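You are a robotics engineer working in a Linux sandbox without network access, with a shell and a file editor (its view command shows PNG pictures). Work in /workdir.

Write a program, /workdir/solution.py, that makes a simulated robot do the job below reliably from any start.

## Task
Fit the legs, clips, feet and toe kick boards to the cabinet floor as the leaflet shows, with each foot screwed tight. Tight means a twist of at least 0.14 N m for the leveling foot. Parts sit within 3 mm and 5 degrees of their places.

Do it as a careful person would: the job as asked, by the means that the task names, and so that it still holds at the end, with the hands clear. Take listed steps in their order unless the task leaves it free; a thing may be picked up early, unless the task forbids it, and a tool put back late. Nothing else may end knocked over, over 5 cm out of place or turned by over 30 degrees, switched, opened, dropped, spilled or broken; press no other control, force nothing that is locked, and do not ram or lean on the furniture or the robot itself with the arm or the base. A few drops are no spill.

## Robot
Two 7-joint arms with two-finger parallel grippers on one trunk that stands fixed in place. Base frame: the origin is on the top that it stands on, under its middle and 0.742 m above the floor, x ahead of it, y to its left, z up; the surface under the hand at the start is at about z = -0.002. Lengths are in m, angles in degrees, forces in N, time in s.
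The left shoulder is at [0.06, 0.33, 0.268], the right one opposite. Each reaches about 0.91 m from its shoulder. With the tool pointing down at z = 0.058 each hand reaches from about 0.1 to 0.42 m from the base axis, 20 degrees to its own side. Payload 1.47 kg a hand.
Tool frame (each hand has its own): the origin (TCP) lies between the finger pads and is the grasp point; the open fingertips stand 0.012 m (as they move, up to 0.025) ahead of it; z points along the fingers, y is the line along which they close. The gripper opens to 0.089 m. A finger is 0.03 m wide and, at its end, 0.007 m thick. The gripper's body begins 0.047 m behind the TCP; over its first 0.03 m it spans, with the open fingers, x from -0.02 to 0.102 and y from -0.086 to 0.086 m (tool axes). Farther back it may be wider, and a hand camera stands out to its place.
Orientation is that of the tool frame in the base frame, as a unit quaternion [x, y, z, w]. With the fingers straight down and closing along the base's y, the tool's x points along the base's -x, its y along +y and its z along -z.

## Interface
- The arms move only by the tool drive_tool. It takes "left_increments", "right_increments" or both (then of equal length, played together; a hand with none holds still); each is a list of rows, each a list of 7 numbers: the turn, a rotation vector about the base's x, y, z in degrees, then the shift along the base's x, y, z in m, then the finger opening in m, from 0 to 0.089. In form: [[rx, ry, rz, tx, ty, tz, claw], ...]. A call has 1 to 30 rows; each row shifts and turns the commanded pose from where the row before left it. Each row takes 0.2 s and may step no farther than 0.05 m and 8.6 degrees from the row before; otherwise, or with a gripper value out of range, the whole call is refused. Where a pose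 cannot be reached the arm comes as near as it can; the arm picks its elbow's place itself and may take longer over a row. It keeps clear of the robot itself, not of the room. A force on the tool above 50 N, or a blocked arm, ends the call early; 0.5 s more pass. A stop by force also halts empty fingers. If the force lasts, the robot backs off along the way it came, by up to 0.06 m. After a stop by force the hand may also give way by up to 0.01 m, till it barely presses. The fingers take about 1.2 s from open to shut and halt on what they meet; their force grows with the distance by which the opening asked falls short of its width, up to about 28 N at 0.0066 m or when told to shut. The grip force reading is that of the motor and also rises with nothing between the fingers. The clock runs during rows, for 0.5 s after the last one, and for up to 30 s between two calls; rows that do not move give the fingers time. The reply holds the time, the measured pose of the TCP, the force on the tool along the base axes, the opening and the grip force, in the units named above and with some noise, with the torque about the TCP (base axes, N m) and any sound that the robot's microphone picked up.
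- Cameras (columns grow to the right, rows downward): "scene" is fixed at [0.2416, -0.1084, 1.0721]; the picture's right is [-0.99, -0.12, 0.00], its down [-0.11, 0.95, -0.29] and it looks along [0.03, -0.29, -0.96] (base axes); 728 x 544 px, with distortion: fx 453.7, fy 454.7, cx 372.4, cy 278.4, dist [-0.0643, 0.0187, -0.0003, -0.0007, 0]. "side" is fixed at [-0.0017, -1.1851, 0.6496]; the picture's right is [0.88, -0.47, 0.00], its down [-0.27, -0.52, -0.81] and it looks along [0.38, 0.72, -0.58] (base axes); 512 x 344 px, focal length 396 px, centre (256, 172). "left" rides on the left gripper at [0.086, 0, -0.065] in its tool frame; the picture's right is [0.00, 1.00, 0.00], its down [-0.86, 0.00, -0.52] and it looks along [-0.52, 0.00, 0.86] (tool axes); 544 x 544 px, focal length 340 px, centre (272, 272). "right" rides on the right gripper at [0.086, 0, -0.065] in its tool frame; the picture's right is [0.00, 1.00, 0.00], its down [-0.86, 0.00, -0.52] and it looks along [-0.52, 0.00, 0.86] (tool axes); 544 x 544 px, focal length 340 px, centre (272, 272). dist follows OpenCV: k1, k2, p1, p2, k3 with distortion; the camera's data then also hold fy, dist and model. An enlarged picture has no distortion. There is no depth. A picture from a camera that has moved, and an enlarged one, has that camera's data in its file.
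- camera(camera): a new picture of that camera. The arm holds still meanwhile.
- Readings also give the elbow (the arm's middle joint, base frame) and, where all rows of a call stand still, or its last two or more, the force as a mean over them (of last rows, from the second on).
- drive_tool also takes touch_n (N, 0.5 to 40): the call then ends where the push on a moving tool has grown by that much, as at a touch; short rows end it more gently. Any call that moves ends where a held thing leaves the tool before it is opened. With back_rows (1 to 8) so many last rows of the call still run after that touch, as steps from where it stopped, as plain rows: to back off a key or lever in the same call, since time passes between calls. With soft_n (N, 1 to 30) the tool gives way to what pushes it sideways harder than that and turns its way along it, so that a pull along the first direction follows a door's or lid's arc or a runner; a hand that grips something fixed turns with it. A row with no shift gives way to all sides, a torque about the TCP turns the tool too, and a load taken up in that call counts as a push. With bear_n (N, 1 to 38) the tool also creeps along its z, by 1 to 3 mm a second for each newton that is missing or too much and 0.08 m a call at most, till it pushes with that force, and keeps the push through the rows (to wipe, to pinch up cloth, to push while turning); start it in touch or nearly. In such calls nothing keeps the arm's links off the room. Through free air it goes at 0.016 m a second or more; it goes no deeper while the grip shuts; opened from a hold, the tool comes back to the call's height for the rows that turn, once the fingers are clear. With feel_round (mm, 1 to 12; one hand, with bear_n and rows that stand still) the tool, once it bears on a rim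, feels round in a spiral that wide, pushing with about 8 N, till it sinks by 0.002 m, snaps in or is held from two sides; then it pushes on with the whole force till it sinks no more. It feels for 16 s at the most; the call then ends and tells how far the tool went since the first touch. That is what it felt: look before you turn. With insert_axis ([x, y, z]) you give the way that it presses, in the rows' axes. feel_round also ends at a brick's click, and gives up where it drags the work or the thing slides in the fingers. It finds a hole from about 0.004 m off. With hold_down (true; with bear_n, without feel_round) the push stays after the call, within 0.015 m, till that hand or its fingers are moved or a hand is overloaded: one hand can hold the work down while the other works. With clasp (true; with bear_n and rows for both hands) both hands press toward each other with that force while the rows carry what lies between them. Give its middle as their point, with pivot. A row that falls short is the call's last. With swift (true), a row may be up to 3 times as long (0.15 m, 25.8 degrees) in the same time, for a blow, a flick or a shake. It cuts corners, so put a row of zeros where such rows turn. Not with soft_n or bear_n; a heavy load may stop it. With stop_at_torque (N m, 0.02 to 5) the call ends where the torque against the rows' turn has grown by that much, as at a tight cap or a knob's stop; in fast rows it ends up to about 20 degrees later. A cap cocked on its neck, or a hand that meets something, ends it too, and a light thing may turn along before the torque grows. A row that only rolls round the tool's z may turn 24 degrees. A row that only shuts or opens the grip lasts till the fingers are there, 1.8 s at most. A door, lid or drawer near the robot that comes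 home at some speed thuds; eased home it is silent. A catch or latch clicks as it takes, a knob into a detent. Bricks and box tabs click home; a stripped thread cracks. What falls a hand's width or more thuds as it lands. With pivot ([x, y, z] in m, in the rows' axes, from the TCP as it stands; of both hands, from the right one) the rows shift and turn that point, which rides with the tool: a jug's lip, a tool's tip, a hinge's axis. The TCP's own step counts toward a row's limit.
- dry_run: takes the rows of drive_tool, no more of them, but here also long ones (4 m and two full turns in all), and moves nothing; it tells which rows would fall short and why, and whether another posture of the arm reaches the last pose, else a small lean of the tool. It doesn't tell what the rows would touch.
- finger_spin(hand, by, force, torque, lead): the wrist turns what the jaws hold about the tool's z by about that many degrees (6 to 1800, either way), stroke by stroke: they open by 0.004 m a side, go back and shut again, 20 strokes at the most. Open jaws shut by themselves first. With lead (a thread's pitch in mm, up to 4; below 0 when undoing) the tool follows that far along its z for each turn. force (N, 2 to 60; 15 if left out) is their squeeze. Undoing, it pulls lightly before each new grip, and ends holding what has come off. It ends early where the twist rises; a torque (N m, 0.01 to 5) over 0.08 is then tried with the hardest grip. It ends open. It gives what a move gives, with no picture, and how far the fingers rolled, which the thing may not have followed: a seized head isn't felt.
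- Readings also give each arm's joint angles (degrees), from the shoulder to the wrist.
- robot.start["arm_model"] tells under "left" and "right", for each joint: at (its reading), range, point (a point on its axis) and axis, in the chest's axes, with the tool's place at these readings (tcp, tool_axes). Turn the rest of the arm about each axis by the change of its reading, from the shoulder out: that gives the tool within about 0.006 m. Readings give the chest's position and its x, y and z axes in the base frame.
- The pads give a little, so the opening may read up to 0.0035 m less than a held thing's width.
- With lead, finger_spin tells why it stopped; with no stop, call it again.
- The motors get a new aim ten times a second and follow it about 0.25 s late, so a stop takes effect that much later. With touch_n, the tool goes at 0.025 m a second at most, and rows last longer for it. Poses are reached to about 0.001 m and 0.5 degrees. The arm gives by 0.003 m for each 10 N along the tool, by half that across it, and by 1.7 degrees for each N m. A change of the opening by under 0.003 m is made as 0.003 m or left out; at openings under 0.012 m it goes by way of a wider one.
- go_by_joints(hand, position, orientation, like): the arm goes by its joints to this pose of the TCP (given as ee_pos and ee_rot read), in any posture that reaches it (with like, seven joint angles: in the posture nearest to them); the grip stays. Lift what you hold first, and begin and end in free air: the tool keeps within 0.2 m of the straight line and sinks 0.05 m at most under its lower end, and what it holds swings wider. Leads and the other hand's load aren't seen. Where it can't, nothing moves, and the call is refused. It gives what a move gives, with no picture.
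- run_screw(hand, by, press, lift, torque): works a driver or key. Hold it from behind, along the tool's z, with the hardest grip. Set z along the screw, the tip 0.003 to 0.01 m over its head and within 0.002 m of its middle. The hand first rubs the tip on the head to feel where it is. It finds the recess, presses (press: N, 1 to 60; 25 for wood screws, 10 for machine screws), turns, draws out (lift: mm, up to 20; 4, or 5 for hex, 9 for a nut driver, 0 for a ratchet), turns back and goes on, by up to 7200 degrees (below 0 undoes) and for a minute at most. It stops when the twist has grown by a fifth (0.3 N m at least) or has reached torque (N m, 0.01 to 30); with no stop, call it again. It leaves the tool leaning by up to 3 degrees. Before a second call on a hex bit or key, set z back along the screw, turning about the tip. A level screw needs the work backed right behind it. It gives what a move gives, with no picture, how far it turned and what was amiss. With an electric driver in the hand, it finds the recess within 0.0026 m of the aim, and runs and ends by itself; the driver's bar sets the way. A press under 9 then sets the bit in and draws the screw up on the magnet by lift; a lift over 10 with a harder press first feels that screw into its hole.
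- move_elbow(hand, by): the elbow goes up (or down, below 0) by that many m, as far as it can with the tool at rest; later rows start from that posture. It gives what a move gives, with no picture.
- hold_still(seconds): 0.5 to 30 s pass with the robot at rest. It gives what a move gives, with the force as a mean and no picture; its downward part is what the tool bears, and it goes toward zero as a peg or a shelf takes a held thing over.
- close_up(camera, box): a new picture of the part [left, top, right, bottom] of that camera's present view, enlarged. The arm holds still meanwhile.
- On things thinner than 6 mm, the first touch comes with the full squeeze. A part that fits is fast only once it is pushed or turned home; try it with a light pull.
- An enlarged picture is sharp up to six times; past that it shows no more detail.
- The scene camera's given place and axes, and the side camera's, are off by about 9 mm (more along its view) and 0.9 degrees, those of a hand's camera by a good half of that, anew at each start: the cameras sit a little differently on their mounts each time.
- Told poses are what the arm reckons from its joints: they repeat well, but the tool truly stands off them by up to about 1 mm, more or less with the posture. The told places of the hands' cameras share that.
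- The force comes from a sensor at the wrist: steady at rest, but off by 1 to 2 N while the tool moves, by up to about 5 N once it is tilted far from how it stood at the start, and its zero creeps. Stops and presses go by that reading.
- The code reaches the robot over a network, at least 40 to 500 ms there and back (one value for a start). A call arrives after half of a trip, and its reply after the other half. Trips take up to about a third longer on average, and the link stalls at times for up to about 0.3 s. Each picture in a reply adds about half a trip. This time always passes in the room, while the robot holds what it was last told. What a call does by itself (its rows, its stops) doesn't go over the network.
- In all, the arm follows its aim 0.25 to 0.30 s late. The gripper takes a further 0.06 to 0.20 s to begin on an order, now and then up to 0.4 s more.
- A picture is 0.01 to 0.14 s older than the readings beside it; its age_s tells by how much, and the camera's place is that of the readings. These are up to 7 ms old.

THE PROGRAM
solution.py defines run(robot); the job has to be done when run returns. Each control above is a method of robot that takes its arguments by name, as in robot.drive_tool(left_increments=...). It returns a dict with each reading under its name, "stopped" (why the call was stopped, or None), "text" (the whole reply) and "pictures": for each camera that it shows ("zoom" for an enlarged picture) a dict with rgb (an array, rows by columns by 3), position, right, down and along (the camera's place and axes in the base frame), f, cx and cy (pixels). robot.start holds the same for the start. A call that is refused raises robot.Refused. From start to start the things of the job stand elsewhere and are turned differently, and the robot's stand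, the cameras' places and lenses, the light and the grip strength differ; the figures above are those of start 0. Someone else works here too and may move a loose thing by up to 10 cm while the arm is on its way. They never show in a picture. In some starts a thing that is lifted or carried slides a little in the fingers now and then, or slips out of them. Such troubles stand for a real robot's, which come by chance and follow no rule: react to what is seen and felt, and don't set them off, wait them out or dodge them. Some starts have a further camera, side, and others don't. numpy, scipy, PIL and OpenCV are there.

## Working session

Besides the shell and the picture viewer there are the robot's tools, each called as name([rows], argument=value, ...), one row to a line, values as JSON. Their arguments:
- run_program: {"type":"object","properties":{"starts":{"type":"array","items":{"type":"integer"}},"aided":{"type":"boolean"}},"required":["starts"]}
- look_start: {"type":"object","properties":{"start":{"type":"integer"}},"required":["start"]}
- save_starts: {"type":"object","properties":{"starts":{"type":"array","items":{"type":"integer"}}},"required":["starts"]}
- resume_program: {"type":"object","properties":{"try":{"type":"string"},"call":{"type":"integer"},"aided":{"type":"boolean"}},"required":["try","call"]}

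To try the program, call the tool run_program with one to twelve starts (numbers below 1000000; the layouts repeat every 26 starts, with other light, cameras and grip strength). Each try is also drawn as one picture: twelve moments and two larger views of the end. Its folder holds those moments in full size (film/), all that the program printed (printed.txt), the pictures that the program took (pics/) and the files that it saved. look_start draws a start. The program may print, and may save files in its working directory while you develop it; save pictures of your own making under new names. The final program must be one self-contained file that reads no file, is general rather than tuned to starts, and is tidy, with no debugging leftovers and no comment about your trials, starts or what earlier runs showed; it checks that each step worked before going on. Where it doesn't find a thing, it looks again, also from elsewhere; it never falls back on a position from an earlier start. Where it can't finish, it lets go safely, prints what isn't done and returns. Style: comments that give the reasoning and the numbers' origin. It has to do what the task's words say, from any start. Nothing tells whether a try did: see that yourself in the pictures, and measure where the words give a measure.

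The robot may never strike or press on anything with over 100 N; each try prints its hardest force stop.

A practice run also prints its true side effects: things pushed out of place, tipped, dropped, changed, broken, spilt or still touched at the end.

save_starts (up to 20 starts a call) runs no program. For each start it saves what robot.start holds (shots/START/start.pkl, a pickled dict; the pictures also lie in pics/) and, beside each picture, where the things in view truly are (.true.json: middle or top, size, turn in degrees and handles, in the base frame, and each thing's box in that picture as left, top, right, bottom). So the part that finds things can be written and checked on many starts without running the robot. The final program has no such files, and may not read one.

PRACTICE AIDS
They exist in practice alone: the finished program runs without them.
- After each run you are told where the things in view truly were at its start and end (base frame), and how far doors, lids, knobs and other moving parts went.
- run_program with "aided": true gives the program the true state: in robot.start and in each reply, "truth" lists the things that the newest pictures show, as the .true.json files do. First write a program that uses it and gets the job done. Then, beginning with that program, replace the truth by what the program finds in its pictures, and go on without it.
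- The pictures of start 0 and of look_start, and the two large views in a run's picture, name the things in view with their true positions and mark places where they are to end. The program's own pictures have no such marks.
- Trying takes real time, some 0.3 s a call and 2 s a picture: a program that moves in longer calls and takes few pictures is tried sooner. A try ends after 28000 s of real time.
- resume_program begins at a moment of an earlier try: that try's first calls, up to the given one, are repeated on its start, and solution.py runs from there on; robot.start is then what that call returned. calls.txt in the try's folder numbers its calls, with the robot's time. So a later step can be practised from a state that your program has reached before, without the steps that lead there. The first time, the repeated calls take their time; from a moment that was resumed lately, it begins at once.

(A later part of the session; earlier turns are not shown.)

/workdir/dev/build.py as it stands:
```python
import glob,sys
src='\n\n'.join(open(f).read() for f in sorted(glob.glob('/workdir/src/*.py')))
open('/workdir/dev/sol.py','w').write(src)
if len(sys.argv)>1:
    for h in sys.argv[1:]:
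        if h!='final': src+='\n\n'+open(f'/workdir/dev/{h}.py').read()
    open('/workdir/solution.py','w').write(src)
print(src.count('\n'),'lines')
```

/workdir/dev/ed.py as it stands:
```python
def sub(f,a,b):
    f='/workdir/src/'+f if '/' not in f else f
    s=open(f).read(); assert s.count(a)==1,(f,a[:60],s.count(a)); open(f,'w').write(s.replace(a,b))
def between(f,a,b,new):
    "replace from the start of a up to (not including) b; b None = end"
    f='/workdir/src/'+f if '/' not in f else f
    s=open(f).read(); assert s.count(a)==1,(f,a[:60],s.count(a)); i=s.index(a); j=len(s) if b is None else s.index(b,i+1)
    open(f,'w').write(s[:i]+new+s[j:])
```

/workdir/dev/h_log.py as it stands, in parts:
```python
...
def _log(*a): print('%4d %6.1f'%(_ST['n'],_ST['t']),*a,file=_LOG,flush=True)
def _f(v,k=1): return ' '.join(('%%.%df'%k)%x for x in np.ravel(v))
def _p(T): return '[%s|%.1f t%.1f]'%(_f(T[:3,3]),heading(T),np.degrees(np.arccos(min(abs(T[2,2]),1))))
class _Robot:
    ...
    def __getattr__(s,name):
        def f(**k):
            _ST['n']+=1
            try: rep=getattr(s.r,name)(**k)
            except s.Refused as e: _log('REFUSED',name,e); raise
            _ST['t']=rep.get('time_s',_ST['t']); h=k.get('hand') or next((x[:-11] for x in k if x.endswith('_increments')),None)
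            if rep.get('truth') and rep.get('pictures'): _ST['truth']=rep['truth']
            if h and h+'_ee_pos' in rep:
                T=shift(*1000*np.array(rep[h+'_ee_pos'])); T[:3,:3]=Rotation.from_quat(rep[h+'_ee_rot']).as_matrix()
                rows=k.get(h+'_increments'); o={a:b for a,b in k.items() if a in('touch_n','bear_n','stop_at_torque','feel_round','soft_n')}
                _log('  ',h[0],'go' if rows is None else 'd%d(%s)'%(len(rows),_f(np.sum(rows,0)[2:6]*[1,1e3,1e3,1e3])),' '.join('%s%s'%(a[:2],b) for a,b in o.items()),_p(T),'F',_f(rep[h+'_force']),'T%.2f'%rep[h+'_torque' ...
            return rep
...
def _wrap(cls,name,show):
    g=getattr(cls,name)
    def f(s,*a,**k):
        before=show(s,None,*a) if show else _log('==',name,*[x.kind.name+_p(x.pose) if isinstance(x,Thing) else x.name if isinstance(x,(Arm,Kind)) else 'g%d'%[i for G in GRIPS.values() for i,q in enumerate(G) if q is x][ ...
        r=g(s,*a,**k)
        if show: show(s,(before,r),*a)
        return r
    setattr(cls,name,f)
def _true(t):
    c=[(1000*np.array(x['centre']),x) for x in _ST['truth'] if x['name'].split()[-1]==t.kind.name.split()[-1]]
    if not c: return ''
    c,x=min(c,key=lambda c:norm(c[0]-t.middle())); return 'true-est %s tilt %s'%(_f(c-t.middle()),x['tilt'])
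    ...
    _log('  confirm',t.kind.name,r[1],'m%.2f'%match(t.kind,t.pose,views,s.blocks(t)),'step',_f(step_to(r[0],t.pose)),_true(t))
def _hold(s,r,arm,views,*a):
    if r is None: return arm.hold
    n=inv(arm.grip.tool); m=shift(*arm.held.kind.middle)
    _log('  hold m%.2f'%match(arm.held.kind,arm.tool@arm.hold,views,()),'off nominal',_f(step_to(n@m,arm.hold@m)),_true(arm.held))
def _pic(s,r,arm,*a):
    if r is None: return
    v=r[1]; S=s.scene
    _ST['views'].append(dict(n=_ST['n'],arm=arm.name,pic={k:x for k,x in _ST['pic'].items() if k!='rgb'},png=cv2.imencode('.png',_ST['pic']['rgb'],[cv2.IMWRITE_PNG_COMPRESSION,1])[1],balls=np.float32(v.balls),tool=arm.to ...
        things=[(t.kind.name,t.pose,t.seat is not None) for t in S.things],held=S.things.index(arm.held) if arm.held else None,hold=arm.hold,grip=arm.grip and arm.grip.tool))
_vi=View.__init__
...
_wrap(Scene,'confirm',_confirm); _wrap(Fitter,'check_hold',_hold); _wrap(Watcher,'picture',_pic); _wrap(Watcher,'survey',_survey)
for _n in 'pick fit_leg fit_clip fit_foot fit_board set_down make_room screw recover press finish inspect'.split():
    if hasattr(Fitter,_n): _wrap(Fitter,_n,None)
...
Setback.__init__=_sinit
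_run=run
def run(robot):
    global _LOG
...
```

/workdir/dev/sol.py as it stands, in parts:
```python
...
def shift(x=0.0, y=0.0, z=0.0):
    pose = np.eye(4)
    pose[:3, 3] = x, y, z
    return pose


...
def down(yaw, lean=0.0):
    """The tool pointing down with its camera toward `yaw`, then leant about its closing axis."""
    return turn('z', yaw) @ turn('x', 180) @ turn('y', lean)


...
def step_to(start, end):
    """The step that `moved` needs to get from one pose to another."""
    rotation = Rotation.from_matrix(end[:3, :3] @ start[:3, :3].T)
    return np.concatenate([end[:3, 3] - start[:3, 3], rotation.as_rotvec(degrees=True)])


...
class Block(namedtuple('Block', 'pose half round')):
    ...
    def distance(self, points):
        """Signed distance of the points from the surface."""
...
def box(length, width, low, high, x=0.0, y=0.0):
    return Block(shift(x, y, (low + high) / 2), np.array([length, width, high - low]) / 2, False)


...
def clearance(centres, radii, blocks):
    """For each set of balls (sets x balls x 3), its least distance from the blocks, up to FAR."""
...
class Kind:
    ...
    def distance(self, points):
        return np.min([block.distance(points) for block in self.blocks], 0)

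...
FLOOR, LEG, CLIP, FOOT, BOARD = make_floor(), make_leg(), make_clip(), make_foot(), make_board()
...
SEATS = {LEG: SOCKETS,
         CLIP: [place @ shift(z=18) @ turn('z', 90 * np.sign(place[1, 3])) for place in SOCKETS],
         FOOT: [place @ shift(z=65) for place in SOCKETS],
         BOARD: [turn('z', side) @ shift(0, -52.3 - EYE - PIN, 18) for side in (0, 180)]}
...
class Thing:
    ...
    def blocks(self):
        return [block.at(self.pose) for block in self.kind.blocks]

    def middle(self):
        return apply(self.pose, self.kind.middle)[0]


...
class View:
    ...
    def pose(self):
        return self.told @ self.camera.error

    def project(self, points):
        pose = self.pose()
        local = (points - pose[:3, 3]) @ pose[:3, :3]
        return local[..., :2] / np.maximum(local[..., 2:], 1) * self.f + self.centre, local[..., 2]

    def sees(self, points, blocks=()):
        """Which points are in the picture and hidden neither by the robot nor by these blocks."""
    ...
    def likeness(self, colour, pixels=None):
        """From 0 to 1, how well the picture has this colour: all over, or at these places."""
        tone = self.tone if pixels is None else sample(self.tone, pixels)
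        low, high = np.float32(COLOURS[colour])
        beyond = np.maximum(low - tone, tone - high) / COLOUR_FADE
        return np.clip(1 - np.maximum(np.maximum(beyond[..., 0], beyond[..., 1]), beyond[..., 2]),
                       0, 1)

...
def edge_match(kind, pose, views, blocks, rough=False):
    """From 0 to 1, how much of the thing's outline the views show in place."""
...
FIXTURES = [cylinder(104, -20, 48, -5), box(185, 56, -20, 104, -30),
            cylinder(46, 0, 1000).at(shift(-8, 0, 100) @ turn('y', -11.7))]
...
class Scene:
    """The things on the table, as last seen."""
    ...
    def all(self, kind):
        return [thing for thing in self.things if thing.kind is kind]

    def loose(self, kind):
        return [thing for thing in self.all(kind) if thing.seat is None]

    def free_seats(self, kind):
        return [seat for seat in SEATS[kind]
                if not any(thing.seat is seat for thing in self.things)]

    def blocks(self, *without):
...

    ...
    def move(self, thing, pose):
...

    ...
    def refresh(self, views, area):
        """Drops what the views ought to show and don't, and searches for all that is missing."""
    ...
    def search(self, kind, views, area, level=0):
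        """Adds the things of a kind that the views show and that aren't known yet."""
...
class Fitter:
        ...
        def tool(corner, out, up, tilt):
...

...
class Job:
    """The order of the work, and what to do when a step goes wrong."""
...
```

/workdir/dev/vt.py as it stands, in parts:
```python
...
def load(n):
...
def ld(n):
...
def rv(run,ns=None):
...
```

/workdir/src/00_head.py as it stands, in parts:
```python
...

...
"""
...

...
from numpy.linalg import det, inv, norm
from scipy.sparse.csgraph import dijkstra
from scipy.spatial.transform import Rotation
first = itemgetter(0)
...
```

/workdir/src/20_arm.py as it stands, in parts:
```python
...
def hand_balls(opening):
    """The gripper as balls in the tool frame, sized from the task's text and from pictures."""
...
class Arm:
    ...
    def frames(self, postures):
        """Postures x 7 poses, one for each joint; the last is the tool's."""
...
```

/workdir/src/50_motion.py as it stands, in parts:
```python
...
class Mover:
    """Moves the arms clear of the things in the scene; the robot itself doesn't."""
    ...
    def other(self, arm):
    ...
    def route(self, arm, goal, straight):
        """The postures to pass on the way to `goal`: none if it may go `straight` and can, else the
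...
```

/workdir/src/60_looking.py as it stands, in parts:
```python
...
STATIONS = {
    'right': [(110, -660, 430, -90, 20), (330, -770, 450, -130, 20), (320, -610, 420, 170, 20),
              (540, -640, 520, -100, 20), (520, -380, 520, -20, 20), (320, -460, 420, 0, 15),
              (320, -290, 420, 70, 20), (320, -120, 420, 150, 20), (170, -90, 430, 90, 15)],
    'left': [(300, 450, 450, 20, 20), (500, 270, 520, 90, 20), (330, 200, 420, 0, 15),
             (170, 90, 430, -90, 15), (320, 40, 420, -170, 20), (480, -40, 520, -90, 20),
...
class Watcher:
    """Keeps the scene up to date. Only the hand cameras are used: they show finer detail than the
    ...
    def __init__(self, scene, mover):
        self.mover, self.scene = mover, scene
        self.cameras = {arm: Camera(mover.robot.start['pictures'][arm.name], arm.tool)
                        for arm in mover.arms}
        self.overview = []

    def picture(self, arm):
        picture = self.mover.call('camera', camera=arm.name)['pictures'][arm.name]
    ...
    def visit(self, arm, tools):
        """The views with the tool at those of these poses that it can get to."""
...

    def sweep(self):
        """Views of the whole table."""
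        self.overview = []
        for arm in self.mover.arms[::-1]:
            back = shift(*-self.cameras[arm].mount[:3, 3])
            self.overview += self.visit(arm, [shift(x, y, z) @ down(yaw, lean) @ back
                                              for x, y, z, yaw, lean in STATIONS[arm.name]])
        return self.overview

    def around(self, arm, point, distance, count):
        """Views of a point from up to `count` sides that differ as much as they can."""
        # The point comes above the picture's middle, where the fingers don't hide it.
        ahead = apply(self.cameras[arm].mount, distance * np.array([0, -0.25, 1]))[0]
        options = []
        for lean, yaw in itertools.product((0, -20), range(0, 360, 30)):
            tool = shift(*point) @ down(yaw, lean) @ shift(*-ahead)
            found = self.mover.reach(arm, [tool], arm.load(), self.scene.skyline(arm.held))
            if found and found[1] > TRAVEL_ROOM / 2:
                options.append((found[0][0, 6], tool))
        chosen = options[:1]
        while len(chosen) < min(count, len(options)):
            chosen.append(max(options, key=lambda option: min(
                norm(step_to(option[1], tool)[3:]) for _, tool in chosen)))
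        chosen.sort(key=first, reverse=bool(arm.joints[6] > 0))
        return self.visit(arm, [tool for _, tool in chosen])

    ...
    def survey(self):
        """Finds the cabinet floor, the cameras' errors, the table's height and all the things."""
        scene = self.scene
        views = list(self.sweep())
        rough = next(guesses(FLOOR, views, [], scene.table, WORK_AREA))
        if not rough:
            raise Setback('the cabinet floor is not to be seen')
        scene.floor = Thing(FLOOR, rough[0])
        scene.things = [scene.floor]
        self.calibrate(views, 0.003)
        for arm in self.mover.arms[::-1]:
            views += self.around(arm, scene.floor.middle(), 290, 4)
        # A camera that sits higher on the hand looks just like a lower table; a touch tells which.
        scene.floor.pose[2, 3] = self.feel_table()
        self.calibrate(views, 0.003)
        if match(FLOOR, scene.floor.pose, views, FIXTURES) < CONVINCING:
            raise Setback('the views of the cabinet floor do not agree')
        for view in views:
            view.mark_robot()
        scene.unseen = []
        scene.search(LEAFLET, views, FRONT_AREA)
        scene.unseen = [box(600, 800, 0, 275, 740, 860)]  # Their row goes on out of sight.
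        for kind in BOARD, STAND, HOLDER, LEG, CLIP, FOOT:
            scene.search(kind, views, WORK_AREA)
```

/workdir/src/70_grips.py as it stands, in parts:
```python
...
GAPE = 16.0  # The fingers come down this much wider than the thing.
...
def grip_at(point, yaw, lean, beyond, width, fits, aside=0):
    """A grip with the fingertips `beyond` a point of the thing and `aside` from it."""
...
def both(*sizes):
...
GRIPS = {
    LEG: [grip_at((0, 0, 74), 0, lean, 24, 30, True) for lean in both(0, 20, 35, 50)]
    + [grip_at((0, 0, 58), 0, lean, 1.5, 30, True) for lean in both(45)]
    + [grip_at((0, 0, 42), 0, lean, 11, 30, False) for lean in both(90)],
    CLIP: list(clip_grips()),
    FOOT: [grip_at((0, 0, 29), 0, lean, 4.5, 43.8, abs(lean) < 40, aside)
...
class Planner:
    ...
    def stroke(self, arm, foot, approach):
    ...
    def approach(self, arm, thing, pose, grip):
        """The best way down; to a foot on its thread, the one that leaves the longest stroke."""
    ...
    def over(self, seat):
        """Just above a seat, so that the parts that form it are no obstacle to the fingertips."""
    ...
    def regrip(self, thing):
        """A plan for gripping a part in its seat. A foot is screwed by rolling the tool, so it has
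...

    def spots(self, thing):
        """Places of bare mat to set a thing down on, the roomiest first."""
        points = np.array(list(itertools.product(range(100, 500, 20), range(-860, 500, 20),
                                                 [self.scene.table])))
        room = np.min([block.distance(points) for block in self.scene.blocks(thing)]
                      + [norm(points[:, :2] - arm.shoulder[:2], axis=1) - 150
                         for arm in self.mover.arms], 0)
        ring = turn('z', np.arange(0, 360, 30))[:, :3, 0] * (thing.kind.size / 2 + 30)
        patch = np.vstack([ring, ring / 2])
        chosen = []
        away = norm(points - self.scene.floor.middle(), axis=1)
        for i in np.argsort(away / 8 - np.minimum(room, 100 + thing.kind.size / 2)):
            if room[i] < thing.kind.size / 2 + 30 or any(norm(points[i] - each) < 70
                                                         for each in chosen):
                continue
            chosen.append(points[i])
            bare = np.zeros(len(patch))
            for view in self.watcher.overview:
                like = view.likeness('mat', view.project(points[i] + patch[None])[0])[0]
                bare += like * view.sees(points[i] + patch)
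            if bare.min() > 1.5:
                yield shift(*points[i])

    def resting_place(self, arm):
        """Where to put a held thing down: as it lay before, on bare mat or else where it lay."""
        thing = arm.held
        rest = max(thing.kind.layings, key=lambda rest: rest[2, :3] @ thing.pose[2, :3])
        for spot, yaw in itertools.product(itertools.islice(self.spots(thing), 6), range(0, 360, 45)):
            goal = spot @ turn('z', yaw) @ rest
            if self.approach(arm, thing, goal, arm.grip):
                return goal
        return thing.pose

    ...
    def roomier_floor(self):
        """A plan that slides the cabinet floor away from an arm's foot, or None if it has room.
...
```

```bash
cd /workdir && cat > /tmp/e.py <<'E'
from ed import *
between('70_grips.py','    def spots(','    def resting_place(','''    def spots(self, thing):
        """Places of bare mat to set a thing down on, the roomiest first."""
        points = self.watcher.mat_points(thing.kind.size / 2 + 10)
        room = np.min([block.distance(points) for block in self.scene.blocks(thing)]
                      + [norm(points[:, :2] - arm.shoulder[:2], axis=1) - 130
                         for arm in self.mover.arms], 0) - thing.kind.size / 2
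        away = norm(points - self.scene.floor.middle(), axis=1)
        chosen = []
        for i in np.argsort(away / 8 - np.minimum(room, 100)):
            if room[i] > 25 and all(norm(points[i] - each) > 60 for each in chosen):
                chosen.append(points[i])
                yield shift(*points[i])

''')
sub('70_grips.py','''grip_at((0, 0, 58), 0, lean, 1.5, 30, True) for lean in both(45)]''','''grip_at((0, 0, 58), 0, lean, beyond, 30, True) for beyond in (1.5, -4) for lean in both(45)]''')
sub('60_looking.py','''        self.overview = []

    def picture''','''        self.overview, self.covers = [], []  # The survey's views, and the parts that lay in them.

    def picture''')
between('60_looking.py','    def sweep(','    def around(','''    def sweep(self):
        """Views of the whole table."""
        views = []
        for arm in self.mover.arms[::-1]:
            back = shift(*-self.cameras[arm].mount[:3, 3])
            views += self.visit(arm, [shift(x, y, z) @ down(yaw, lean) @ back
                                      for x, y, z, yaw, lean in STATIONS[arm.name]])
        return views

    def mat_points(self, margin):
        """Points of the work mat with this much more of it all round. What the survey showed in
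        another colour, and isn't a part, may be tape or someone else's."""
        points = np.dstack(np.mgrid[40:560:10, -950:560:10, 0:1]) + [0, 0, self.scene.table]
        flat = points.reshape(-1, 3)
        mat = sum(view.likeness('mat', view.project(points)[0]).ravel() * view.sees(flat)
                  for view in self.overview) > 1.5
        mat |= clearance(flat[:, None], np.zeros(1), self.covers) < 20
        depth = distance_transform_edt(np.pad(mat.reshape(points.shape[:2]), 1), 10)[1:-1, 1:-1]
        return points[depth > margin]

''')
sub('60_looking.py','views = list(self.sweep())','views = self.sweep()')
open('src/60_looking.py','a').write('''        self.overview = views
        self.covers = [block for kind in SEATS for part in scene.all(kind) for block in part.blocks()]
''')
sub('00_head.py','from scipy.sparse','from scipy.ndimage import distance_transform_edt\nfrom scipy.sparse')
E
PYTHONPATH=dev python3 /tmp/e.py; cat > dev/t_plan.py <<'E'
import sys; sys.path.insert(0,'/workdir/dev')
from vt import *
class Rb: start=pickle.load(open('/workdir/shots/0/start.pkl','rb'))
def setup(n):
    views,S=ldany(n); M=Mover(Rb,S); w=Watcher(S,M); w.overview=views; w.covers=[b for k in SEATS for t in S.all(k) for b in t.blocks()]; P=Planner(S,M,w)
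    for a in M.arms: a.joints=a.parked
    return S,M,P
def main(n):
    S,M,P=setup(n); t0=time.time(); L=['']
    def go(a,q):
        o=M.other(a)
        if q is not a.parked and o.joints is not o.parked: go(o,o.parked)
        for i in range(6):
            r=M.route(a,q,not i)
            if r: break
        L[0]+='NOWAY' if not r else '~'*i+('+%d'%(len(r)-1) if len(r)>2 else ''); a.joints=q
    def do(p,goal):
        a=p.arm; a.width=p.grip.width+GAPE; go(a,P.approach(a,p.thing,p.thing.pose,p.grip).high)
        if goal is not None:
            a.held,a.grip,a.width=p.thing,p.grip,p.grip.width; go(a,P.approach(a,p.thing,goal,p.grip).high); a.held=None; a.width+=GAPE
    p=P.roomier_floor()
    if p: L[0]+=' slide%s'%step_to(S.floor.pose,p.goal)[:2].round(); S.move(S.floor,p.goal)
    for kind in SEATS:
        L[0]+=' |'+kind.name
        for _ in range(10):
            if not S.free_seats(kind): break
            T=S.loose(kind); p=next(filter(None,map(P.direct,T)),None)
            gi=lambda p:[i for i,g in enumerate(GRIPS[kind]) if g is p.grip][0]
            if p:
                L[0]+=' %s%d'%(p.arm.name[0],gi(p)); do(p,P.over(p.goal)); t=p.thing
                t.seat=p.goal; t.pose=S.floor.pose@p.goal
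                if kind is FOOT:
                    t.pose=t.pose@shift(z=12); p=P.regrip(t)
                    L[0]+='(%s%d)'%(p.arm.name[0],P.stroke(p.arm,t,P.approach(p.arm,t,t.pose,p.grip))) if p else '(NOSCREW)'
                    if p: do(p,None)
                    t.pose=t.pose@shift(z=-12)
                continue
            p=next(filter(None,map(P.detour,T)),None)
            if not p: L[0]+=' STUCK%s'%[t.middle().round().tolist() for t in T]; break
            L[0]+=' via%s%d(%d,%d,%d)'%(p.arm.name[0],gi(p),*p.goal[:2,3],round(np.degrees(np.arccos(p.goal[2,2])))); do(p,p.goal); p.thing.pose=p.goal
    print(n,'%.0fs'%(time.time()-t0),L[0],flush=True)
if __name__=='__main__':
    for n in sys.argv[1:]: main(n)
E
cat >> dev/vt.py <<'E'
def ldany(n):
    if str(n).isdigit():
        views,S,_=ld(int(n))
    else:
        V=list(rv(n).values()); i=next(i for i,v in enumerate(V) if len(v.S.things)>1); views,S=V[:i],V[i].S
    S.unseen=[box(600,800,0,275,740,860)]
    return views,S
E
cat > dev/par.sh <<'E'
#!/bin/bash
# par.sh script args... : two at a time
export OMP_NUM_THREADS=1 OPENBLAS_NUM_THREADS=1; s=$1; shift; printf '%s\n' "$@" | xargs -P2 -n1 python3 /workdir/dev/$s
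E
chmod +x dev/par.sh; python3 dev/build.py; dev/par.sh t_plan.py 0 1 2 4 7 8 9 13 16 19 21 23
```

```text
1824 lines
0 16s  slide[10.  3.] |leg r0 r0 r0 r0 |clip r0 r0 r0 r0 |foot r0(r320) r0(r320) r0(r320) r0(r320) |board r0 r0
1 16s  slide[29. -8.] |leg r0 r0 r1 r2 |clip r0 r0 r0 viar2(229,20,0) r5 |foot r0(r320) r0(r180) r0(r320) r0(r240) |board r0 r0
4 15s  slide[20.  0.] |leg r0 r0 r0 r0 |clip r0 r0 r0 r0 |foot r0(r320) r0(r320) r2(r190) r0(r320) |board r0 r0
2 25s  |leg l0 l2 l0 r0 |clip r0 r0 r0 viar29(347,257,0)+2 r1 |foot r0(r320) r0(r320) r0(r180) viar10(126,-100,51) r2(r320) |board r0 r0
7 19s  |leg r0 r0 r0 r0 |clip r0 r4 r0 r0 |foot r0(r320) r0(r320) r0(r320) viar8(286,250,51) r4(r320) |board r0 r0
8 15s  |leg r9 r0 r0 r0 |clip r0 r0 r0 r0 |foot r0(r320) r0(r320) r0(r320) r0(r320) |board r0 r0
13 16s  |leg r0 r0 r0 r0 |clip r0 r0 r0 r0 |foot r0(r320) r0(r320) r0(r320) viar11(330,130,51) r3(r320) |board r0 r0
9 39s  |leg l0 l0 l0 l0 |clip l49+2 r0 viar14(299,420,0) viar14(99,110,0) r0 viar2(289,-430,0) r0 |foot r0(r320) r0(r320) r0(r320) viar45(320,-419,51) r0(r320) |board r0 r0
16 32s  |leg l0 l0 l7 l0 |clip l49 r0 r0 viar18(320,339,0) r0 |foot r2+2(r320) r0(r320) r0(r320) r0(r320) |board r20 l0
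19 27s  slide[35. 20.] |leg r0 r0 r0 r7 |clip r0 r0 r0 viar2(239,110,0) r1 |foot r0(r320) r0(r240) r0(r220) r0(r320) |board r0 r26+2
21 20s  slide[ 35. -20.] |leg r0 r0 r7 r0 |clip r0 r0 r0 r4 |foot r0(r320) r0(r170) r3(r60) r3(r290) |board r0 r0
23 16s  slide[10.  3.] |leg r0 r0 r0 r0 |clip r0 r0 r1 r1 |foot r0(r320) r0(r300) r4(r200) r4(r320) |board r0 r0
```

```bash
cd /workdir && cat > /tmp/e.py <<'E'
from ed import *
f='/workdir/dev/h_log.py'
sub(f,"except s.Refused as e: _log('REFUSED',name,e); raise","except s.Refused as e: _log('REFUSED',name,e,'from',_f(_ST['J'].mover.busy.joints),'to',_f(np.array(k.get('like',0))*_ST['J'].mover.busy.signs),'w',_ST['J'].mover.busy.width); raise")
sub(f,"(rep['stopped'] or '')[-45:]","'STOP '+rep['stopped'][:60]+(' .. '+rep['stopped'][60:260] if 'feel_round' in k else '') if rep['stopped'] else ''")
between(f,'def _hold(','def _pic(','''def _hold(s,r,arm,view):
    if r is None: return arm.grip.tool
    m=shift(*arm.held.kind.middle); T=arm.tool@inv(arm.grip.tool)
    _log('  hold m%.2f slid %.1f'%(edge_match(arm.held.kind,T,[view],()),r[1]),'step',_f(step_to(inv(r[0])@m,inv(arm.grip.tool)@m)[[0,1,2,4]]),_true(Thing(arm.held.kind,T)))
''')
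sub(f,"hold=arm.hold,grip=arm.grip and arm.grip.tool))","hold=arm.grip and inv(arm.grip.tool),grip=arm.grip and tuple(arm.grip),home=[t.home for t in S.things]))")
between(f,"for _n in 'pick",'_si=','''def _plan(s,r,p):
    if r is None: _log('==',_ST['nm'],p.arm.name,p.thing.kind.name+_p(p.thing.pose),'g%d'%[i for i,q in enumerate(GRIPS[p.thing.kind]) if q is p.grip][0],_p(p.goal))
for _n in 'fit_part finish move_aside slide_floor'.split():
    _wrap(Fitter,_n,lambda s,r,p,n=_n:(_ST.update(nm=n),_plan(s,r,p)))
for _n in 'set_in set_down'.split(): _wrap(Fitter,_n,None)
def _refresh(s,r,*a):
    if r is None: return list(s.things)
    _log('  refresh',len(a[0]),'views; gone',*[t.kind.name+_p(t.pose) for t in r[0] if t not in s.things],'new',*[t.kind.name+_p(t.pose)+'S'*(t.seat is not None) for t in s.things if t not in r[0]])
_wrap(Scene,'refresh',_refresh)
''')
sub(f,"_run=run\n","_ji=Job.__init__\ndef _jinit(s,r): _ST['J']=s; _ji(s,r)\nJob.__init__=_jinit\n_run=run\n")
E
PYTHONPATH=dev python3 /tmp/e.py; python3 dev/build.py h_log; cat > dev/ls.sh <<'E'
#!/bin/bash
# ls.sh RUN : short account of each start
for d in /workdir/runs/$1_start*; do echo "--- $(basename $d) $(tail -n1 $d/log.txt)"; grep -c "== fit_part" $d/log.txt | tr '\n' ' '; grep "SETBACK\|REFUSED\|Error\| fe[0-9]\|refresh.*\[" $d/log.txt | sed 's/d1(0.0 0.0 0.0 0.0)//' | cut -c1-${W:-150} | head -${N:-8}; tail -n1 $d/printed.txt | cut -c1-150; done
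E
chmod +x dev/ls.sh
```

```text
1901 lines
```

run_program(starts=[0,7,8,13], aided=true)

```text
start 0: the program ran to its end; ended at 237 s after 246 calls; force stops 0; side effects: kick leg0 is still touched; picture: runs/018_start0/film.png
truly, at the start (base frame, m): cabinet floor middle [0.32, -0.337, 0.018], turned -90.0 degrees; cabinet leg middle [0.086, -0.201, 0.041], turned 29.0 degrees; toe kick clip middle [0.363, -0.825, 0.005], turned -104.0 degrees; cabinet leg middle [0.314, -0.07, 0.041], turned -90.0 degrees; toe kick clip middle [0.144, -0.527, 0.005], turned 143.0 degrees; cabinet leg middle [0.297, 0.017, 0.041], turned 16.0 degrees; toe kick clip middle [0.259, -0.791, 0.005], turned -30.0 degrees; cabinet leg middle [0.156, -0.091, 0.041], turned 37.0 degrees; toe kick clip middle [0.454, -0.785, 0.005], turned -35.0 degrees; toe kick board middle [0.328, -0.154, 0.048], turned -176.0 degrees; toe kick board middle [0.339, -0.53, 0.048], turned 3.0 degrees; leveling foot middle [0.197, -0.609, 0.02], turned -153.0 degrees; leveling foot middle [0.105, -0.663, 0.016], turned 11.0 degrees; leveling foot middle [0.233, -0.709, 0.016], turned -85.0 degrees; leveling foot middle [0.366, -0.72, 0.016], turned -25.0 degrees; leaflet middle [0.588, -0.132, 0.131], turned 91.0 degrees
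truly, at the end (base frame, m): cabinet floor middle [0.328, -0.334, 0.018], turned -89.0 degrees; cabinet leg middle [0.428, -0.067, 0.246], turned 55.0 degrees; toe kick clip middle [0.363, -0.825, 0.005], turned -104.0 degrees; cabinet leg middle [0.314, -0.07, 0.041], turned -90.0 degrees; toe kick clip middle [0.144, -0.527, 0.005], turned 143.0 degrees; cabinet leg middle [0.297, 0.017, 0.041], turned 16.0 degrees; toe kick clip middle [0.259, -0.791, 0.005], turned -30.0 degrees; cabinet leg middle [0.382, -0.423, 0.062], turned 1.0 degrees; toe kick clip middle [0.454, -0.785, 0.005], turned -35.0 degrees; toe kick board middle [0.328, -0.154, 0.048], turned -176.0 degrees; toe kick board middle [0.339, -0.53, 0.048], turned 3.0 degrees; leveling foot middle [0.197, -0.609, 0.02], turned -153.0 degrees; leveling foot middle [0.105, -0.663, 0.016], turned 11.0 degrees; leveling foot middle [0.233, -0.709, 0.016], turned -85.0 degrees; leveling foot middle [0.366, -0.72, 0.016], turned -25.0 degrees; leaflet middle [0.588, -0.132, 0.131], turned 91.0 degrees
Setback: the right arm has no clear way.
Setback: the right arm has no clear way.
Setback: the right arm has no clear way.
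Setback: the right arm has no clear way.
Setback: the right arm has no clear way.
Setback: the right arm has no clear way.
Setback: the right arm has no clear way.
Setback: the right arm has no clear way.
Setback: the right arm has no clear way.
Setback: the right arm has no clear way.
Setback: the right arm has no clear way.
Setback: the right arm has no clear way.
Setback: the right arm has no clear way.
Setback: the right arm has no clear way.
Setback: the right arm has no clear way.
Setback: the right arm has no clear way.
Setback: the right arm has no clear way.
Setback: the right arm has no clear way.
Setback: the right arm has no clear way.
Setback: the right arm has no clear way.
The arms are not parked: the right arm has no clear way.
Not done: leg (3 of them), clip (4 of them), foot (4 of them), board (2 of them).

start 7: the program ran to its end; ended at 2099 s after 867 calls; force stops 0; side effects: kick foot2 is still touched; picture: runs/018_start7/film.png
truly, at the start (base frame, m): cabinet floor middle [0.335, -0.095, 0.01], turned -86.0 degrees; cabinet leg middle [0.16, -0.141, 0.033], turned -57.0 degrees; toe kick clip middle [0.341, -0.548, -0.003], turned -170.0 degrees; cabinet leg middle [0.336, 0.173, 0.033], turned 120.0 degrees; toe kick clip middle [0.214, -0.534, -0.003], turned -49.0 degrees; cabinet leg middle [0.339, 0.247, 0.033], turned 132.0 degrees; toe kick clip middle [0.408, -0.53, -0.003], turned 101.0 degrees; cabinet leg middle [0.151, 0.139, 0.033], turned -25.0 degrees; toe kick clip middle [0.481, -0.458, -0.003], turned -2.0 degrees; toe kick board middle [0.314, 0.1, 0.04], turned -176.0 degrees; toe kick board middle [0.301, -0.28, 0.04], turned 12.0 degrees; leveling foot middle [0.095, -0.52, 0.008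], turned -91.0 degrees; leveling foot middle [0.416, -0.456, 0.008], turned 4.0 degrees; leveling foot middle [0.167, -0.412, 0.005], turned -34.0 degrees; leveling foot middle [0.421, -0.391, 0.013], turned -84.0 degrees; leaflet middle [0.559, 0.123, 0.123], turned 97.0 degrees
truly, at the end (base frame, m): cabinet floor middle [0.337, -0.096, 0.01], turned -86.0 degrees; cabinet leg middle [0.291, -0.189, 0.054], turned 2.0 degrees; toe kick clip middle [0.269, -0.011, 0.036], turned -86.0 degrees; cabinet leg middle [0.279, -0.01, 0.054], turned 94.0 degrees; toe kick clip middle [0.405, -0.182, 0.036], turned 92.0 degrees; cabinet leg middle [0.383, -0.003, 0.054], turned -178.0 degrees; toe kick clip middle [0.394, -0.002, 0.036], turned 92.0 degrees; cabinet leg middle [0.395, -0.182, 0.054], turned -88.0 degrees; toe kick clip middle [0.281, -0.189, 0.036], turned -88.0 degrees; toe kick board middle [0.314, 0.1, 0.04], turned -176.0 degrees; toe kick board middle [0.301, -0.28, 0.04], turned 12.0 degrees; leveling foot middle [0.383, -0.003, 0.093], turned -56.0 degrees; leveling foot middle [0.291, -0.189, 0.093], turned 103.0 degrees; leveling foot middle [0.471, -0.32, 0.162], turned -97.0 degrees; leveling foot middle [0.395, -0.182, 0.093], turned 95.0 degrees; leaflet middle [0.612, -0.34, 0.123], turned -85.0 degrees
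Setback: a clip slipped out of the fingers.
Setback: a foot is not where it was.
Setback: the right arm has no clear way.
Setback: the right arm has no clear way.
Setback: the right arm has no clear way.
Setback: the right arm has no clear way.
Setback: the right arm has no clear way.
Setback: the right arm has no clear way.
Setback: the right arm has no clear way.
Setback: the right arm has no clear way.
Setback: the right arm has no clear way.
Setback: the right arm has no clear way.
Setback: the right arm has no clear way.
Setback: the right arm has no clear way.
Setback: the right arm has no clear way.
Setback: the right arm has no clear way.
Setback: the right arm has no clear way.
Setback: the right arm has no clear way.
Setback: the right arm has no clear way.
Setback: the right arm has no clear way.
The arms are not parked: the right arm has no clear way.
Not done: foot (1 of them), board (2 of them).

start 8: the program ran to its end; ended at 298 s after 236 calls; force stops 0; side effects: kick leg1 is still touched; picture: runs/018_start8/film.png
truly, at the start (base frame, m): cabinet floor middle [0.358, -0.407, 0.019], turned -77.0 degrees; cabinet leg middle [0.125, -0.394, 0.042], turned -139.0 degrees; toe kick clip middle [0.139, -0.787, 0.006], turned 6.0 degrees; cabinet leg middle [0.107, -0.206, 0.042], turned -82.0 degrees; toe kick clip middle [0.379, -0.799, 0.006], turned 0.0 degrees; cabinet leg middle [0.347, -0.088, 0.042], turned 130.0 degrees; toe kick clip middle [0.235, -0.881, 0.006], turned -40.0 degrees; cabinet leg middle [0.17, -0.095, 0.042], turned -162.0 degrees; toe kick clip middle [0.456, -0.83, 0.006], turned -139.0 degrees; toe kick board middle [0.318, -0.229, 0.049], turned -178.0 degrees; toe kick board middle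 [0.38, -0.616, 0.049], turned 14.0 degrees; leveling foot middle [0.15, -0.624, 0.017], turned -169.0 degrees; leveling foot middle [0.191, -0.482, 0.017], turned -91.0 degrees; leveling foot middle [0.312, -0.792, 0.017], turned -161.0 degrees; leveling foot middle [0.502, -0.68, 0.022], turned -84.0 degrees; short black tile middle [0.287, 0.26, 0.004], turned -81.0 degrees
truly, at the end (base frame, m): cabinet floor middle [0.358, -0.407, 0.019], turned -77.0 degrees; cabinet leg middle [0.429, -0.483, 0.063], turned -167.0 degrees; toe kick clip middle [0.139, -0.787, 0.006], turned 6.0 degrees; cabinet leg middle [0.38, -0.171, 0.252], turned 170.0 degrees; toe kick clip middle [0.379, -0.799, 0.006], turned 0.0 degrees; cabinet leg middle [0.347, -0.088, 0.042], turned 130.0 degrees; toe kick clip middle [0.235, -0.881, 0.006], turned -40.0 degrees; cabinet leg middle [0.17, -0.095, 0.042], turned -162.0 degrees; toe kick clip middle [0.456, -0.83, 0.006], turned -139.0 degrees; toe kick board middle [0.318, -0.229, 0.049], turned -178.0 degrees; toe kick board middle [0.38, -0.616, 0.049], turned 14.0 degrees; leveling foot middle [0.15, -0.624, 0.017], turned -169.0 degrees; leveling foot middle [0.191, -0.482, 0.017], turned -91.0 degrees; leveling foot middle [0.312, -0.792, 0.017], turned -161.0 degrees; leveling foot middle [0.502, -0.68, 0.022], turned -84.0 degrees; board stand middle [0.317, -0.222, 0.008], turned 2.0 degrees
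Setback: the right arm has no clear way.
Setback: the right arm has no clear way.
Setback: the right arm has no clear way.
Setback: the right arm has no clear way.
Setback: the right arm has no clear way.
Setback: the right arm has no clear way.
Setback: the right arm has no clear way.
Setback: the right arm has no clear way.
Setback: the right arm has no clear way.
Setback: the right arm has no clear way.
Setback: the right arm has no clear way.
Setback: the right arm has no clear way.
Setback: the right arm has no clear way.
Setback: the right arm has no clear way.
Setback: the right arm has no clear way.
Setback: the right arm has no clear way.
Setback: the right arm has no clear way.
Setback: the right arm has no clear way.
Setback: the right arm has no clear way.
Setback: the right arm has no clear way.
The arms are not parked: the right arm has no clear way.
Not done: leg (3 of them), clip (4 of them), foot (4 of them), board (2 of them).

start 13: the program ran to its end; ended at 2315 s after 1279 calls; force stops 0; side effects: none; picture: runs/018_start13/film.png
truly, at the start (base frame, m): cabinet floor middle [0.359, -0.171, 0.015], turned -84.0 degrees; cabinet leg middle [0.298, 0.096, 0.038], turned -12.0 degrees; toe kick clip middle [0.225, -0.676, 0.002], turned -22.0 degrees; cabinet leg middle [0.433, 0.06, 0.038], turned 44.0 degrees; toe kick clip middle [0.1, -0.568, 0.002], turned 86.0 degrees; cabinet leg middle [0.308, 0.157, 0.038], turned -43.0 degrees; toe kick clip middle [0.398, -0.569, 0.002], turned -87.0 degrees; cabinet leg middle [0.411, 0.119, 0.038], turned -126.0 degrees; toe kick clip middle [0.492, -0.585, 0.002], turned 15.0 degrees; toe kick board middle [0.093, 0.142, 0.04], turned -180.0 degrees; toe kick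 board middle [0.304, -0.388, 0.045], turned 8.0 degrees; leveling foot middle [0.493, -0.665, 0.013], turned -104.0 degrees; leveling foot middle [0.263, -0.45, 0.017], turned -169.0 degrees; leveling foot middle [0.291, -0.6, 0.013], turned 16.0 degrees; leveling foot middle [0.172, -0.499, 0.01], turned -5.0 degrees; board stand middle [0.326, -0.004, 0.004], turned 7.0 degrees
truly, at the end (base frame, m): cabinet floor middle [0.362, -0.17, 0.015], turned -84.0 degrees; cabinet leg middle [0.422, -0.255, 0.059], turned 4.0 degrees; toe kick clip middle [0.433, -0.254, 0.041], turned 93.0 degrees; cabinet leg middle [0.301, -0.087, 0.059], turned 96.0 degrees; toe kick clip middle [0.309, -0.266, 0.041], turned -86.0 degrees; cabinet leg middle [0.405, -0.076, 0.059], turned 4.0 degrees; toe kick clip middle [0.29, -0.087, 0.041], turned -85.0 degrees; cabinet leg middle [0.319, -0.265, 0.059], turned -176.0 degrees; toe kick clip middle [0.415, -0.075, 0.041], turned 94.0 degrees; toe kick board middle [0.093, 0.142, 0.04], turned -180.0 degrees; toe kick board middle [0.304, -0.388, 0.045], turned 8.0 degrees; leveling foot middle [0.319, -0.265, 0.098], turned 43.0 degrees; leveling foot middle [0.285, 0.082, 0.013], turned -138.0 degrees; leveling foot middle [0.422, -0.255, 0.098], turned -152.0 degrees; leveling foot middle [0.405, -0.076, 0.098], turned 0.0 degrees
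Setback: a leg slipped out of the fingers.
Setback: the hand met something on its way down.
Setback: the hand met something on its way down.
Setback: the right arm has no clear way.
Setback: a clip is not where it was.
Setback: stopped in row 8 (right hand): the held thing left the tool; the commanded pose is now the measured one.
Setback: a foot slipped out of the fingers.
Setback: no foot can be found and reached.
Setback: no foot can be found and reached.
Setback: no foot can be found and reached.
Setback: no foot can be found and reached.
Setback: the right arm has no clear way.
Setback: no clip can be found and reached.
Setback: no clip can be found and reached.
Setback: no clip can be found and reached.
Setback: no clip can be found and reached.
Setback: no clip can be found and reached.
Setback: no clip can be found and reached.
Setback: no clip can be found and reached.
Setback: no clip can be found and reached.
Not done: clip (1 of them), foot (1 of them), board (2 of them).
```

```bash
cd /workdir && dev/ls.sh 018
```

```text
--- 018_start0  246  236.4 end real 346 cpu 70
2  115  201.8 REFUSED go_by_joints it found no way there; nothing moved from 104.1 -40.1 -13.2 152.9 170.6 -66.5 157.6 to 39.1 -44.9 -5.7 153.8 86.0 4.3
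 115  201.8 !! SETBACK go_by_joints was refused: it found no way there; nothing moved
 116  201.8 REFUSED go_by_joints it found no way there; nothing moved from 104.1 -40.1 -13.2 152.9 170.6 -66.5 157.6 to 40.1 -50.2 -1.9 150.5 90.8 7.5
 116  201.8 !! SETBACK go_by_joints was refused: it found no way there; nothing moved
 117  201.8 REFUSED go_by_joints it found no way there; nothing moved from 104.1 -40.1 -13.2 152.9 170.6 -66.5 157.6 to 35.0 -50.1 -4.5 147.9 88.3 7.3
 117  201.8 !! SETBACK go_by_joints was refused: it found no way there; nothing moved
 118  201.8 REFUSED go_by_joints it found no way there; nothing moved from 104.1 -40.1 -13.2 152.9 170.6 -66.5 157.6 to 40.0 -49.2 -5.1 151.0 88.8 9.1
 118  201.8 !! SETBACK go_by_joints was refused: it found no way there; nothing moved
Not done: leg (3 of them), clip (4 of them), foot (4 of them), board (2 of them).
--- 018_start13 1279 2315.2 end real 3050 cpu 327
17   86  160.3 !! SETBACK a leg slipped out of the fingers
 100  178.1   refresh 4 views; gone new leg[311.3 159.2 -4.4|46.2 t0.0]
 143  256.2 !! SETBACK the hand met something on its way down
 159  278.3 !! SETBACK the hand met something on its way down
 180  309.7 REFUSED go_by_joints it found no way there; nothing moved from 53.9 2.1 -7.2 124.6 -2.9 33.4 6.0 to 40.5 7.9 -5.6 112.6 -80.0 -14.0 51.6 w
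 180  309.7 !! SETBACK go_by_joints was refused: it found no way there; nothing moved
 181  309.7 REFUSED go_by_joints it found no way there; nothing moved from 53.9 2.1 -7.2 124.6 -2.9 33.4 6.0 to 49.7 -0.3 -11.0 127.4 -74.0 -7.9 42.6 
 181  309.7 !! SETBACK go_by_joints was refused: it found no way there; nothing moved
Not done: clip (1 of them), foot (1 of them), board (2 of them).
--- 018_start7  867 1902.1 end real 3212 cpu 621
14  220  473.1 !! SETBACK a clip slipped out of the fingers
 234  492.1   refresh 4 views; gone new clip[393.0 -534.5 -9.4|7.2 t0.0]
 287  614.5 !! SETBACK a foot is not where it was
 301  638.4   refresh 4 views; gone foot[96.4 -520.0 -9.9|11.7 t1.1] new foot[-4.5 -477.5 -5.6|-24.1 t51.0]
 508 1089.3 REFUSED go_by_joints it found no way there; nothing moved from -27.4 -20.7 -6.3 125.8 95.9 -14.0 -44.7 to -0.2 -15.1 -7.4 122.8 61.0 14.4 
 508 1089.3 !! SETBACK go_by_joints was refused: it found no way there; nothing moved
 509 1089.3 REFUSED go_by_joints it found no way there; nothing moved from -27.4 -20.7 -6.3 125.8 95.9 -14.0 -44.7 to 12.0 -11.5 -11.4 119.8 47.1 25.3
 509 1089.3 !! SETBACK go_by_joints was refused: it found no way there; nothing moved
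Not done: foot (1 of them), board (2 of them).
--- 018_start8  236  273.7 end real 443 cpu 73
2  107  223.0 REFUSED go_by_joints it found no way there; nothing moved from 133.2 -58.9 -33.8 143.4 146.5 -67.9 -158.9 to 50.8 -44.5 -17.8 143.2 72.8 -
 107  223.0 !! SETBACK go_by_joints was refused: it found no way there; nothing moved
 109  225.8 REFUSED go_by_joints it found no way there; nothing moved from 110.8 -70.9 -33.2 132.2 140.4 -60.3 -160.2 to 39.6 -50.5 -17.5 137.6 69.7 3
 109  225.8 !! SETBACK go_by_joints was refused: it found no way there; nothing moved
 110  225.8 REFUSED go_by_joints it found no way there; nothing moved from 110.8 -70.9 -33.2 132.2 140.4 -60.3 -160.2 to 43.1 -51.1 -17.9 133.4 73.4 6
 110  225.8 !! SETBACK go_by_joints was refused: it found no way there; nothing moved
 111  225.8 REFUSED go_by_joints it found no way there; nothing moved from 110.8 -70.9 -33.2 132.2 140.4 -60.3 -160.2 to 43.4 -52.1 -15.7 138.1 72.3 8
 111  225.8 !! SETBACK go_by_joints was refused: it found no way there; nothing moved
Not done: leg (3 of them), clip (4 of them), foot (4 of them), board (2 of them).
```

```bash
cd /workdir
cat > /tmp/b.py <<'E'
import sys,re; sys.path.insert(0,'/workdir/dev')
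from vt import *
class Rb: start=pickle.load(open('/workdir/shots/0/start.pkl','rb'))
M=Mover(Rb,Scene()); a=M.arms[0]; M.arms[1].joints=M.arms[1].parked
for f in sorted(glob.glob('/workdir/runs/018_*/log.txt')):
    seen={}
    for l in open(f):
        m=re.search(r'REFUSED.*from (.*) to (.*) w (.*)',l)
        if not m: continue
        q0,q1=[np.array(x.split(),float) for x in m.groups()[:2]]; key=tuple((q0/5).round()); seen[key]=seen.get(key,0)+1
        if seen[key]>1 or len(seen)>5: continue
        P=np.linspace(q0,q1,21); T=a.frames(P)[:,6]; tilt=np.degrees(np.arccos(-T[:,2,2])); r=M.room(a,P,hand_balls(float(m[3])),FIXTURES)
        print(f[-15:-8],q0.round().astype(int),q1.round().astype(int),'w%.0f'%float(m[3]),'tilt %d %d %d %d'%(tilt[0],tilt.min(),tilt.max(),tilt[-1]),'room %.0f'%r.min(),'z %d %d %d'%(T[0,2,3],T[:,2,3].max(),T[-1,2,3]))
E
python3 /tmp/b.py; grep -h "r go\|l go" runs/018_start*/log.txt | awk '{for(i=1;i<=NF;i++){if($i~/^t[0-9]/)t=substr($i,2)+0; if($i~/^w[0-9]/)w=substr($i,2)+0}; if(t>25 && w<45) print int(t/10)*10}' | sort -n | uniq -c | tr '\n' ';'
```

```text
_start0 [104 -40 -13 153 171 -66 158] [ 39 -45  -6 154  86   4  21] w30 tilt 0 0 71 71 room 13 z 212 391 391
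_start0 [104 -40 -13 151 171 -68 157] [ 86 -35  -7 149  85  -3 113] w30 tilt 0 0 65 65 room 15 z 223 367 367
_start0 [102 -42 -12 152 142 -59 137] [ 86 -36  -6 150  71   2 103] w30 tilt 28 28 67 65 room 23 z 246 385 384
_start0 [ 84 -34 -17 144 120 -45 147] [ 76 -32  -9 146  60   9 108] w30 tilt 46 46 67 62 room 23 z 301 392 381
_start0 [ 81 -33 -16 142 114 -36 151] [ 75 -32  -9 145  57  13 110] w30 tilt 54 54 68 60 room 23 z 333 403 383
start13 [ 54   2  -7 125  -3  33   6] [ 40   8  -6 113 -80 -14  52] w30 tilt 20 20 62 62 room 26 z 210 350 350
start13 [ 40   6   5 119 -91   1  48] [  27   14   -4  101 -157  -61   97] w30 tilt 54 20 54 20 room 23 z 270 276 234
start13 [ 24 -12  -8 146  24  20 -84] [ 78  12  -7 135  43 -30 -28] w44 tilt 29 29 58 58 room 23 z 196 230 230
_start7 [-27 -21  -6 126  96 -14 -45] [  0 -15  -7 123  61  14 -73] w44 tilt 73 66 74 66 room 23 z 469 481 459
_start7 [  6  -8  -4 133 119 -31 103] [ 28  -1  -5 117  67   0  43] w44 tilt 45 45 64 64 room 23 z 257 405 405
_start7 [  7  -9  -6 135 127 -28 110] [ 26  -1  -4 121  83   7  56] w43 tilt 40 40 60 60 room 23 z 225 342 342
_start7 [  3 -20  -9 135 127 -25  93] [ 24  -5  -6 112  84   8  29] w43 tilt 50 50 72 72 room 23 z 303 466 466
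_start7 [-26 -31   0 144 -16 -38 101] [ -63  -42   13  152 -162  -52  116] w43 tilt 104 19 104 19 room 23 z 620 620 218
_start8 [ 133  -59  -34  143  146  -68 -159] [  51  -44  -18  143   73    0 -147] w30 tilt 23 23 80 80 room 32 z 271 491 491
_start8 [ 111  -71  -33  132  140  -60 -160] [  40  -50  -18  138   70    3 -148] w30 tilt 51 51 94 91 room 32 z 377 595 591
_start8 [ 103  -62  -34  128  132  -54 -161] [  36  -46  -18  135   66    6 -148] w30 tilt 54 54 92 88 room 33 z 404 596 585
_start8 [  97  -60  -36  122  132  -51 -146] [ 83 -32 -17 123  66   4 -37] w30 tilt 58 58 92 86 room 23 z 431 628 610
_start8 [  87  -78  -46  152  124  -42 -114] [ 78 -41 -22 138  62   9 -22] w30 tilt 57 57 85 79 room 23 z 271 520 516
      2 20;      8 40;     12 50;      1 60;      3 70;
```

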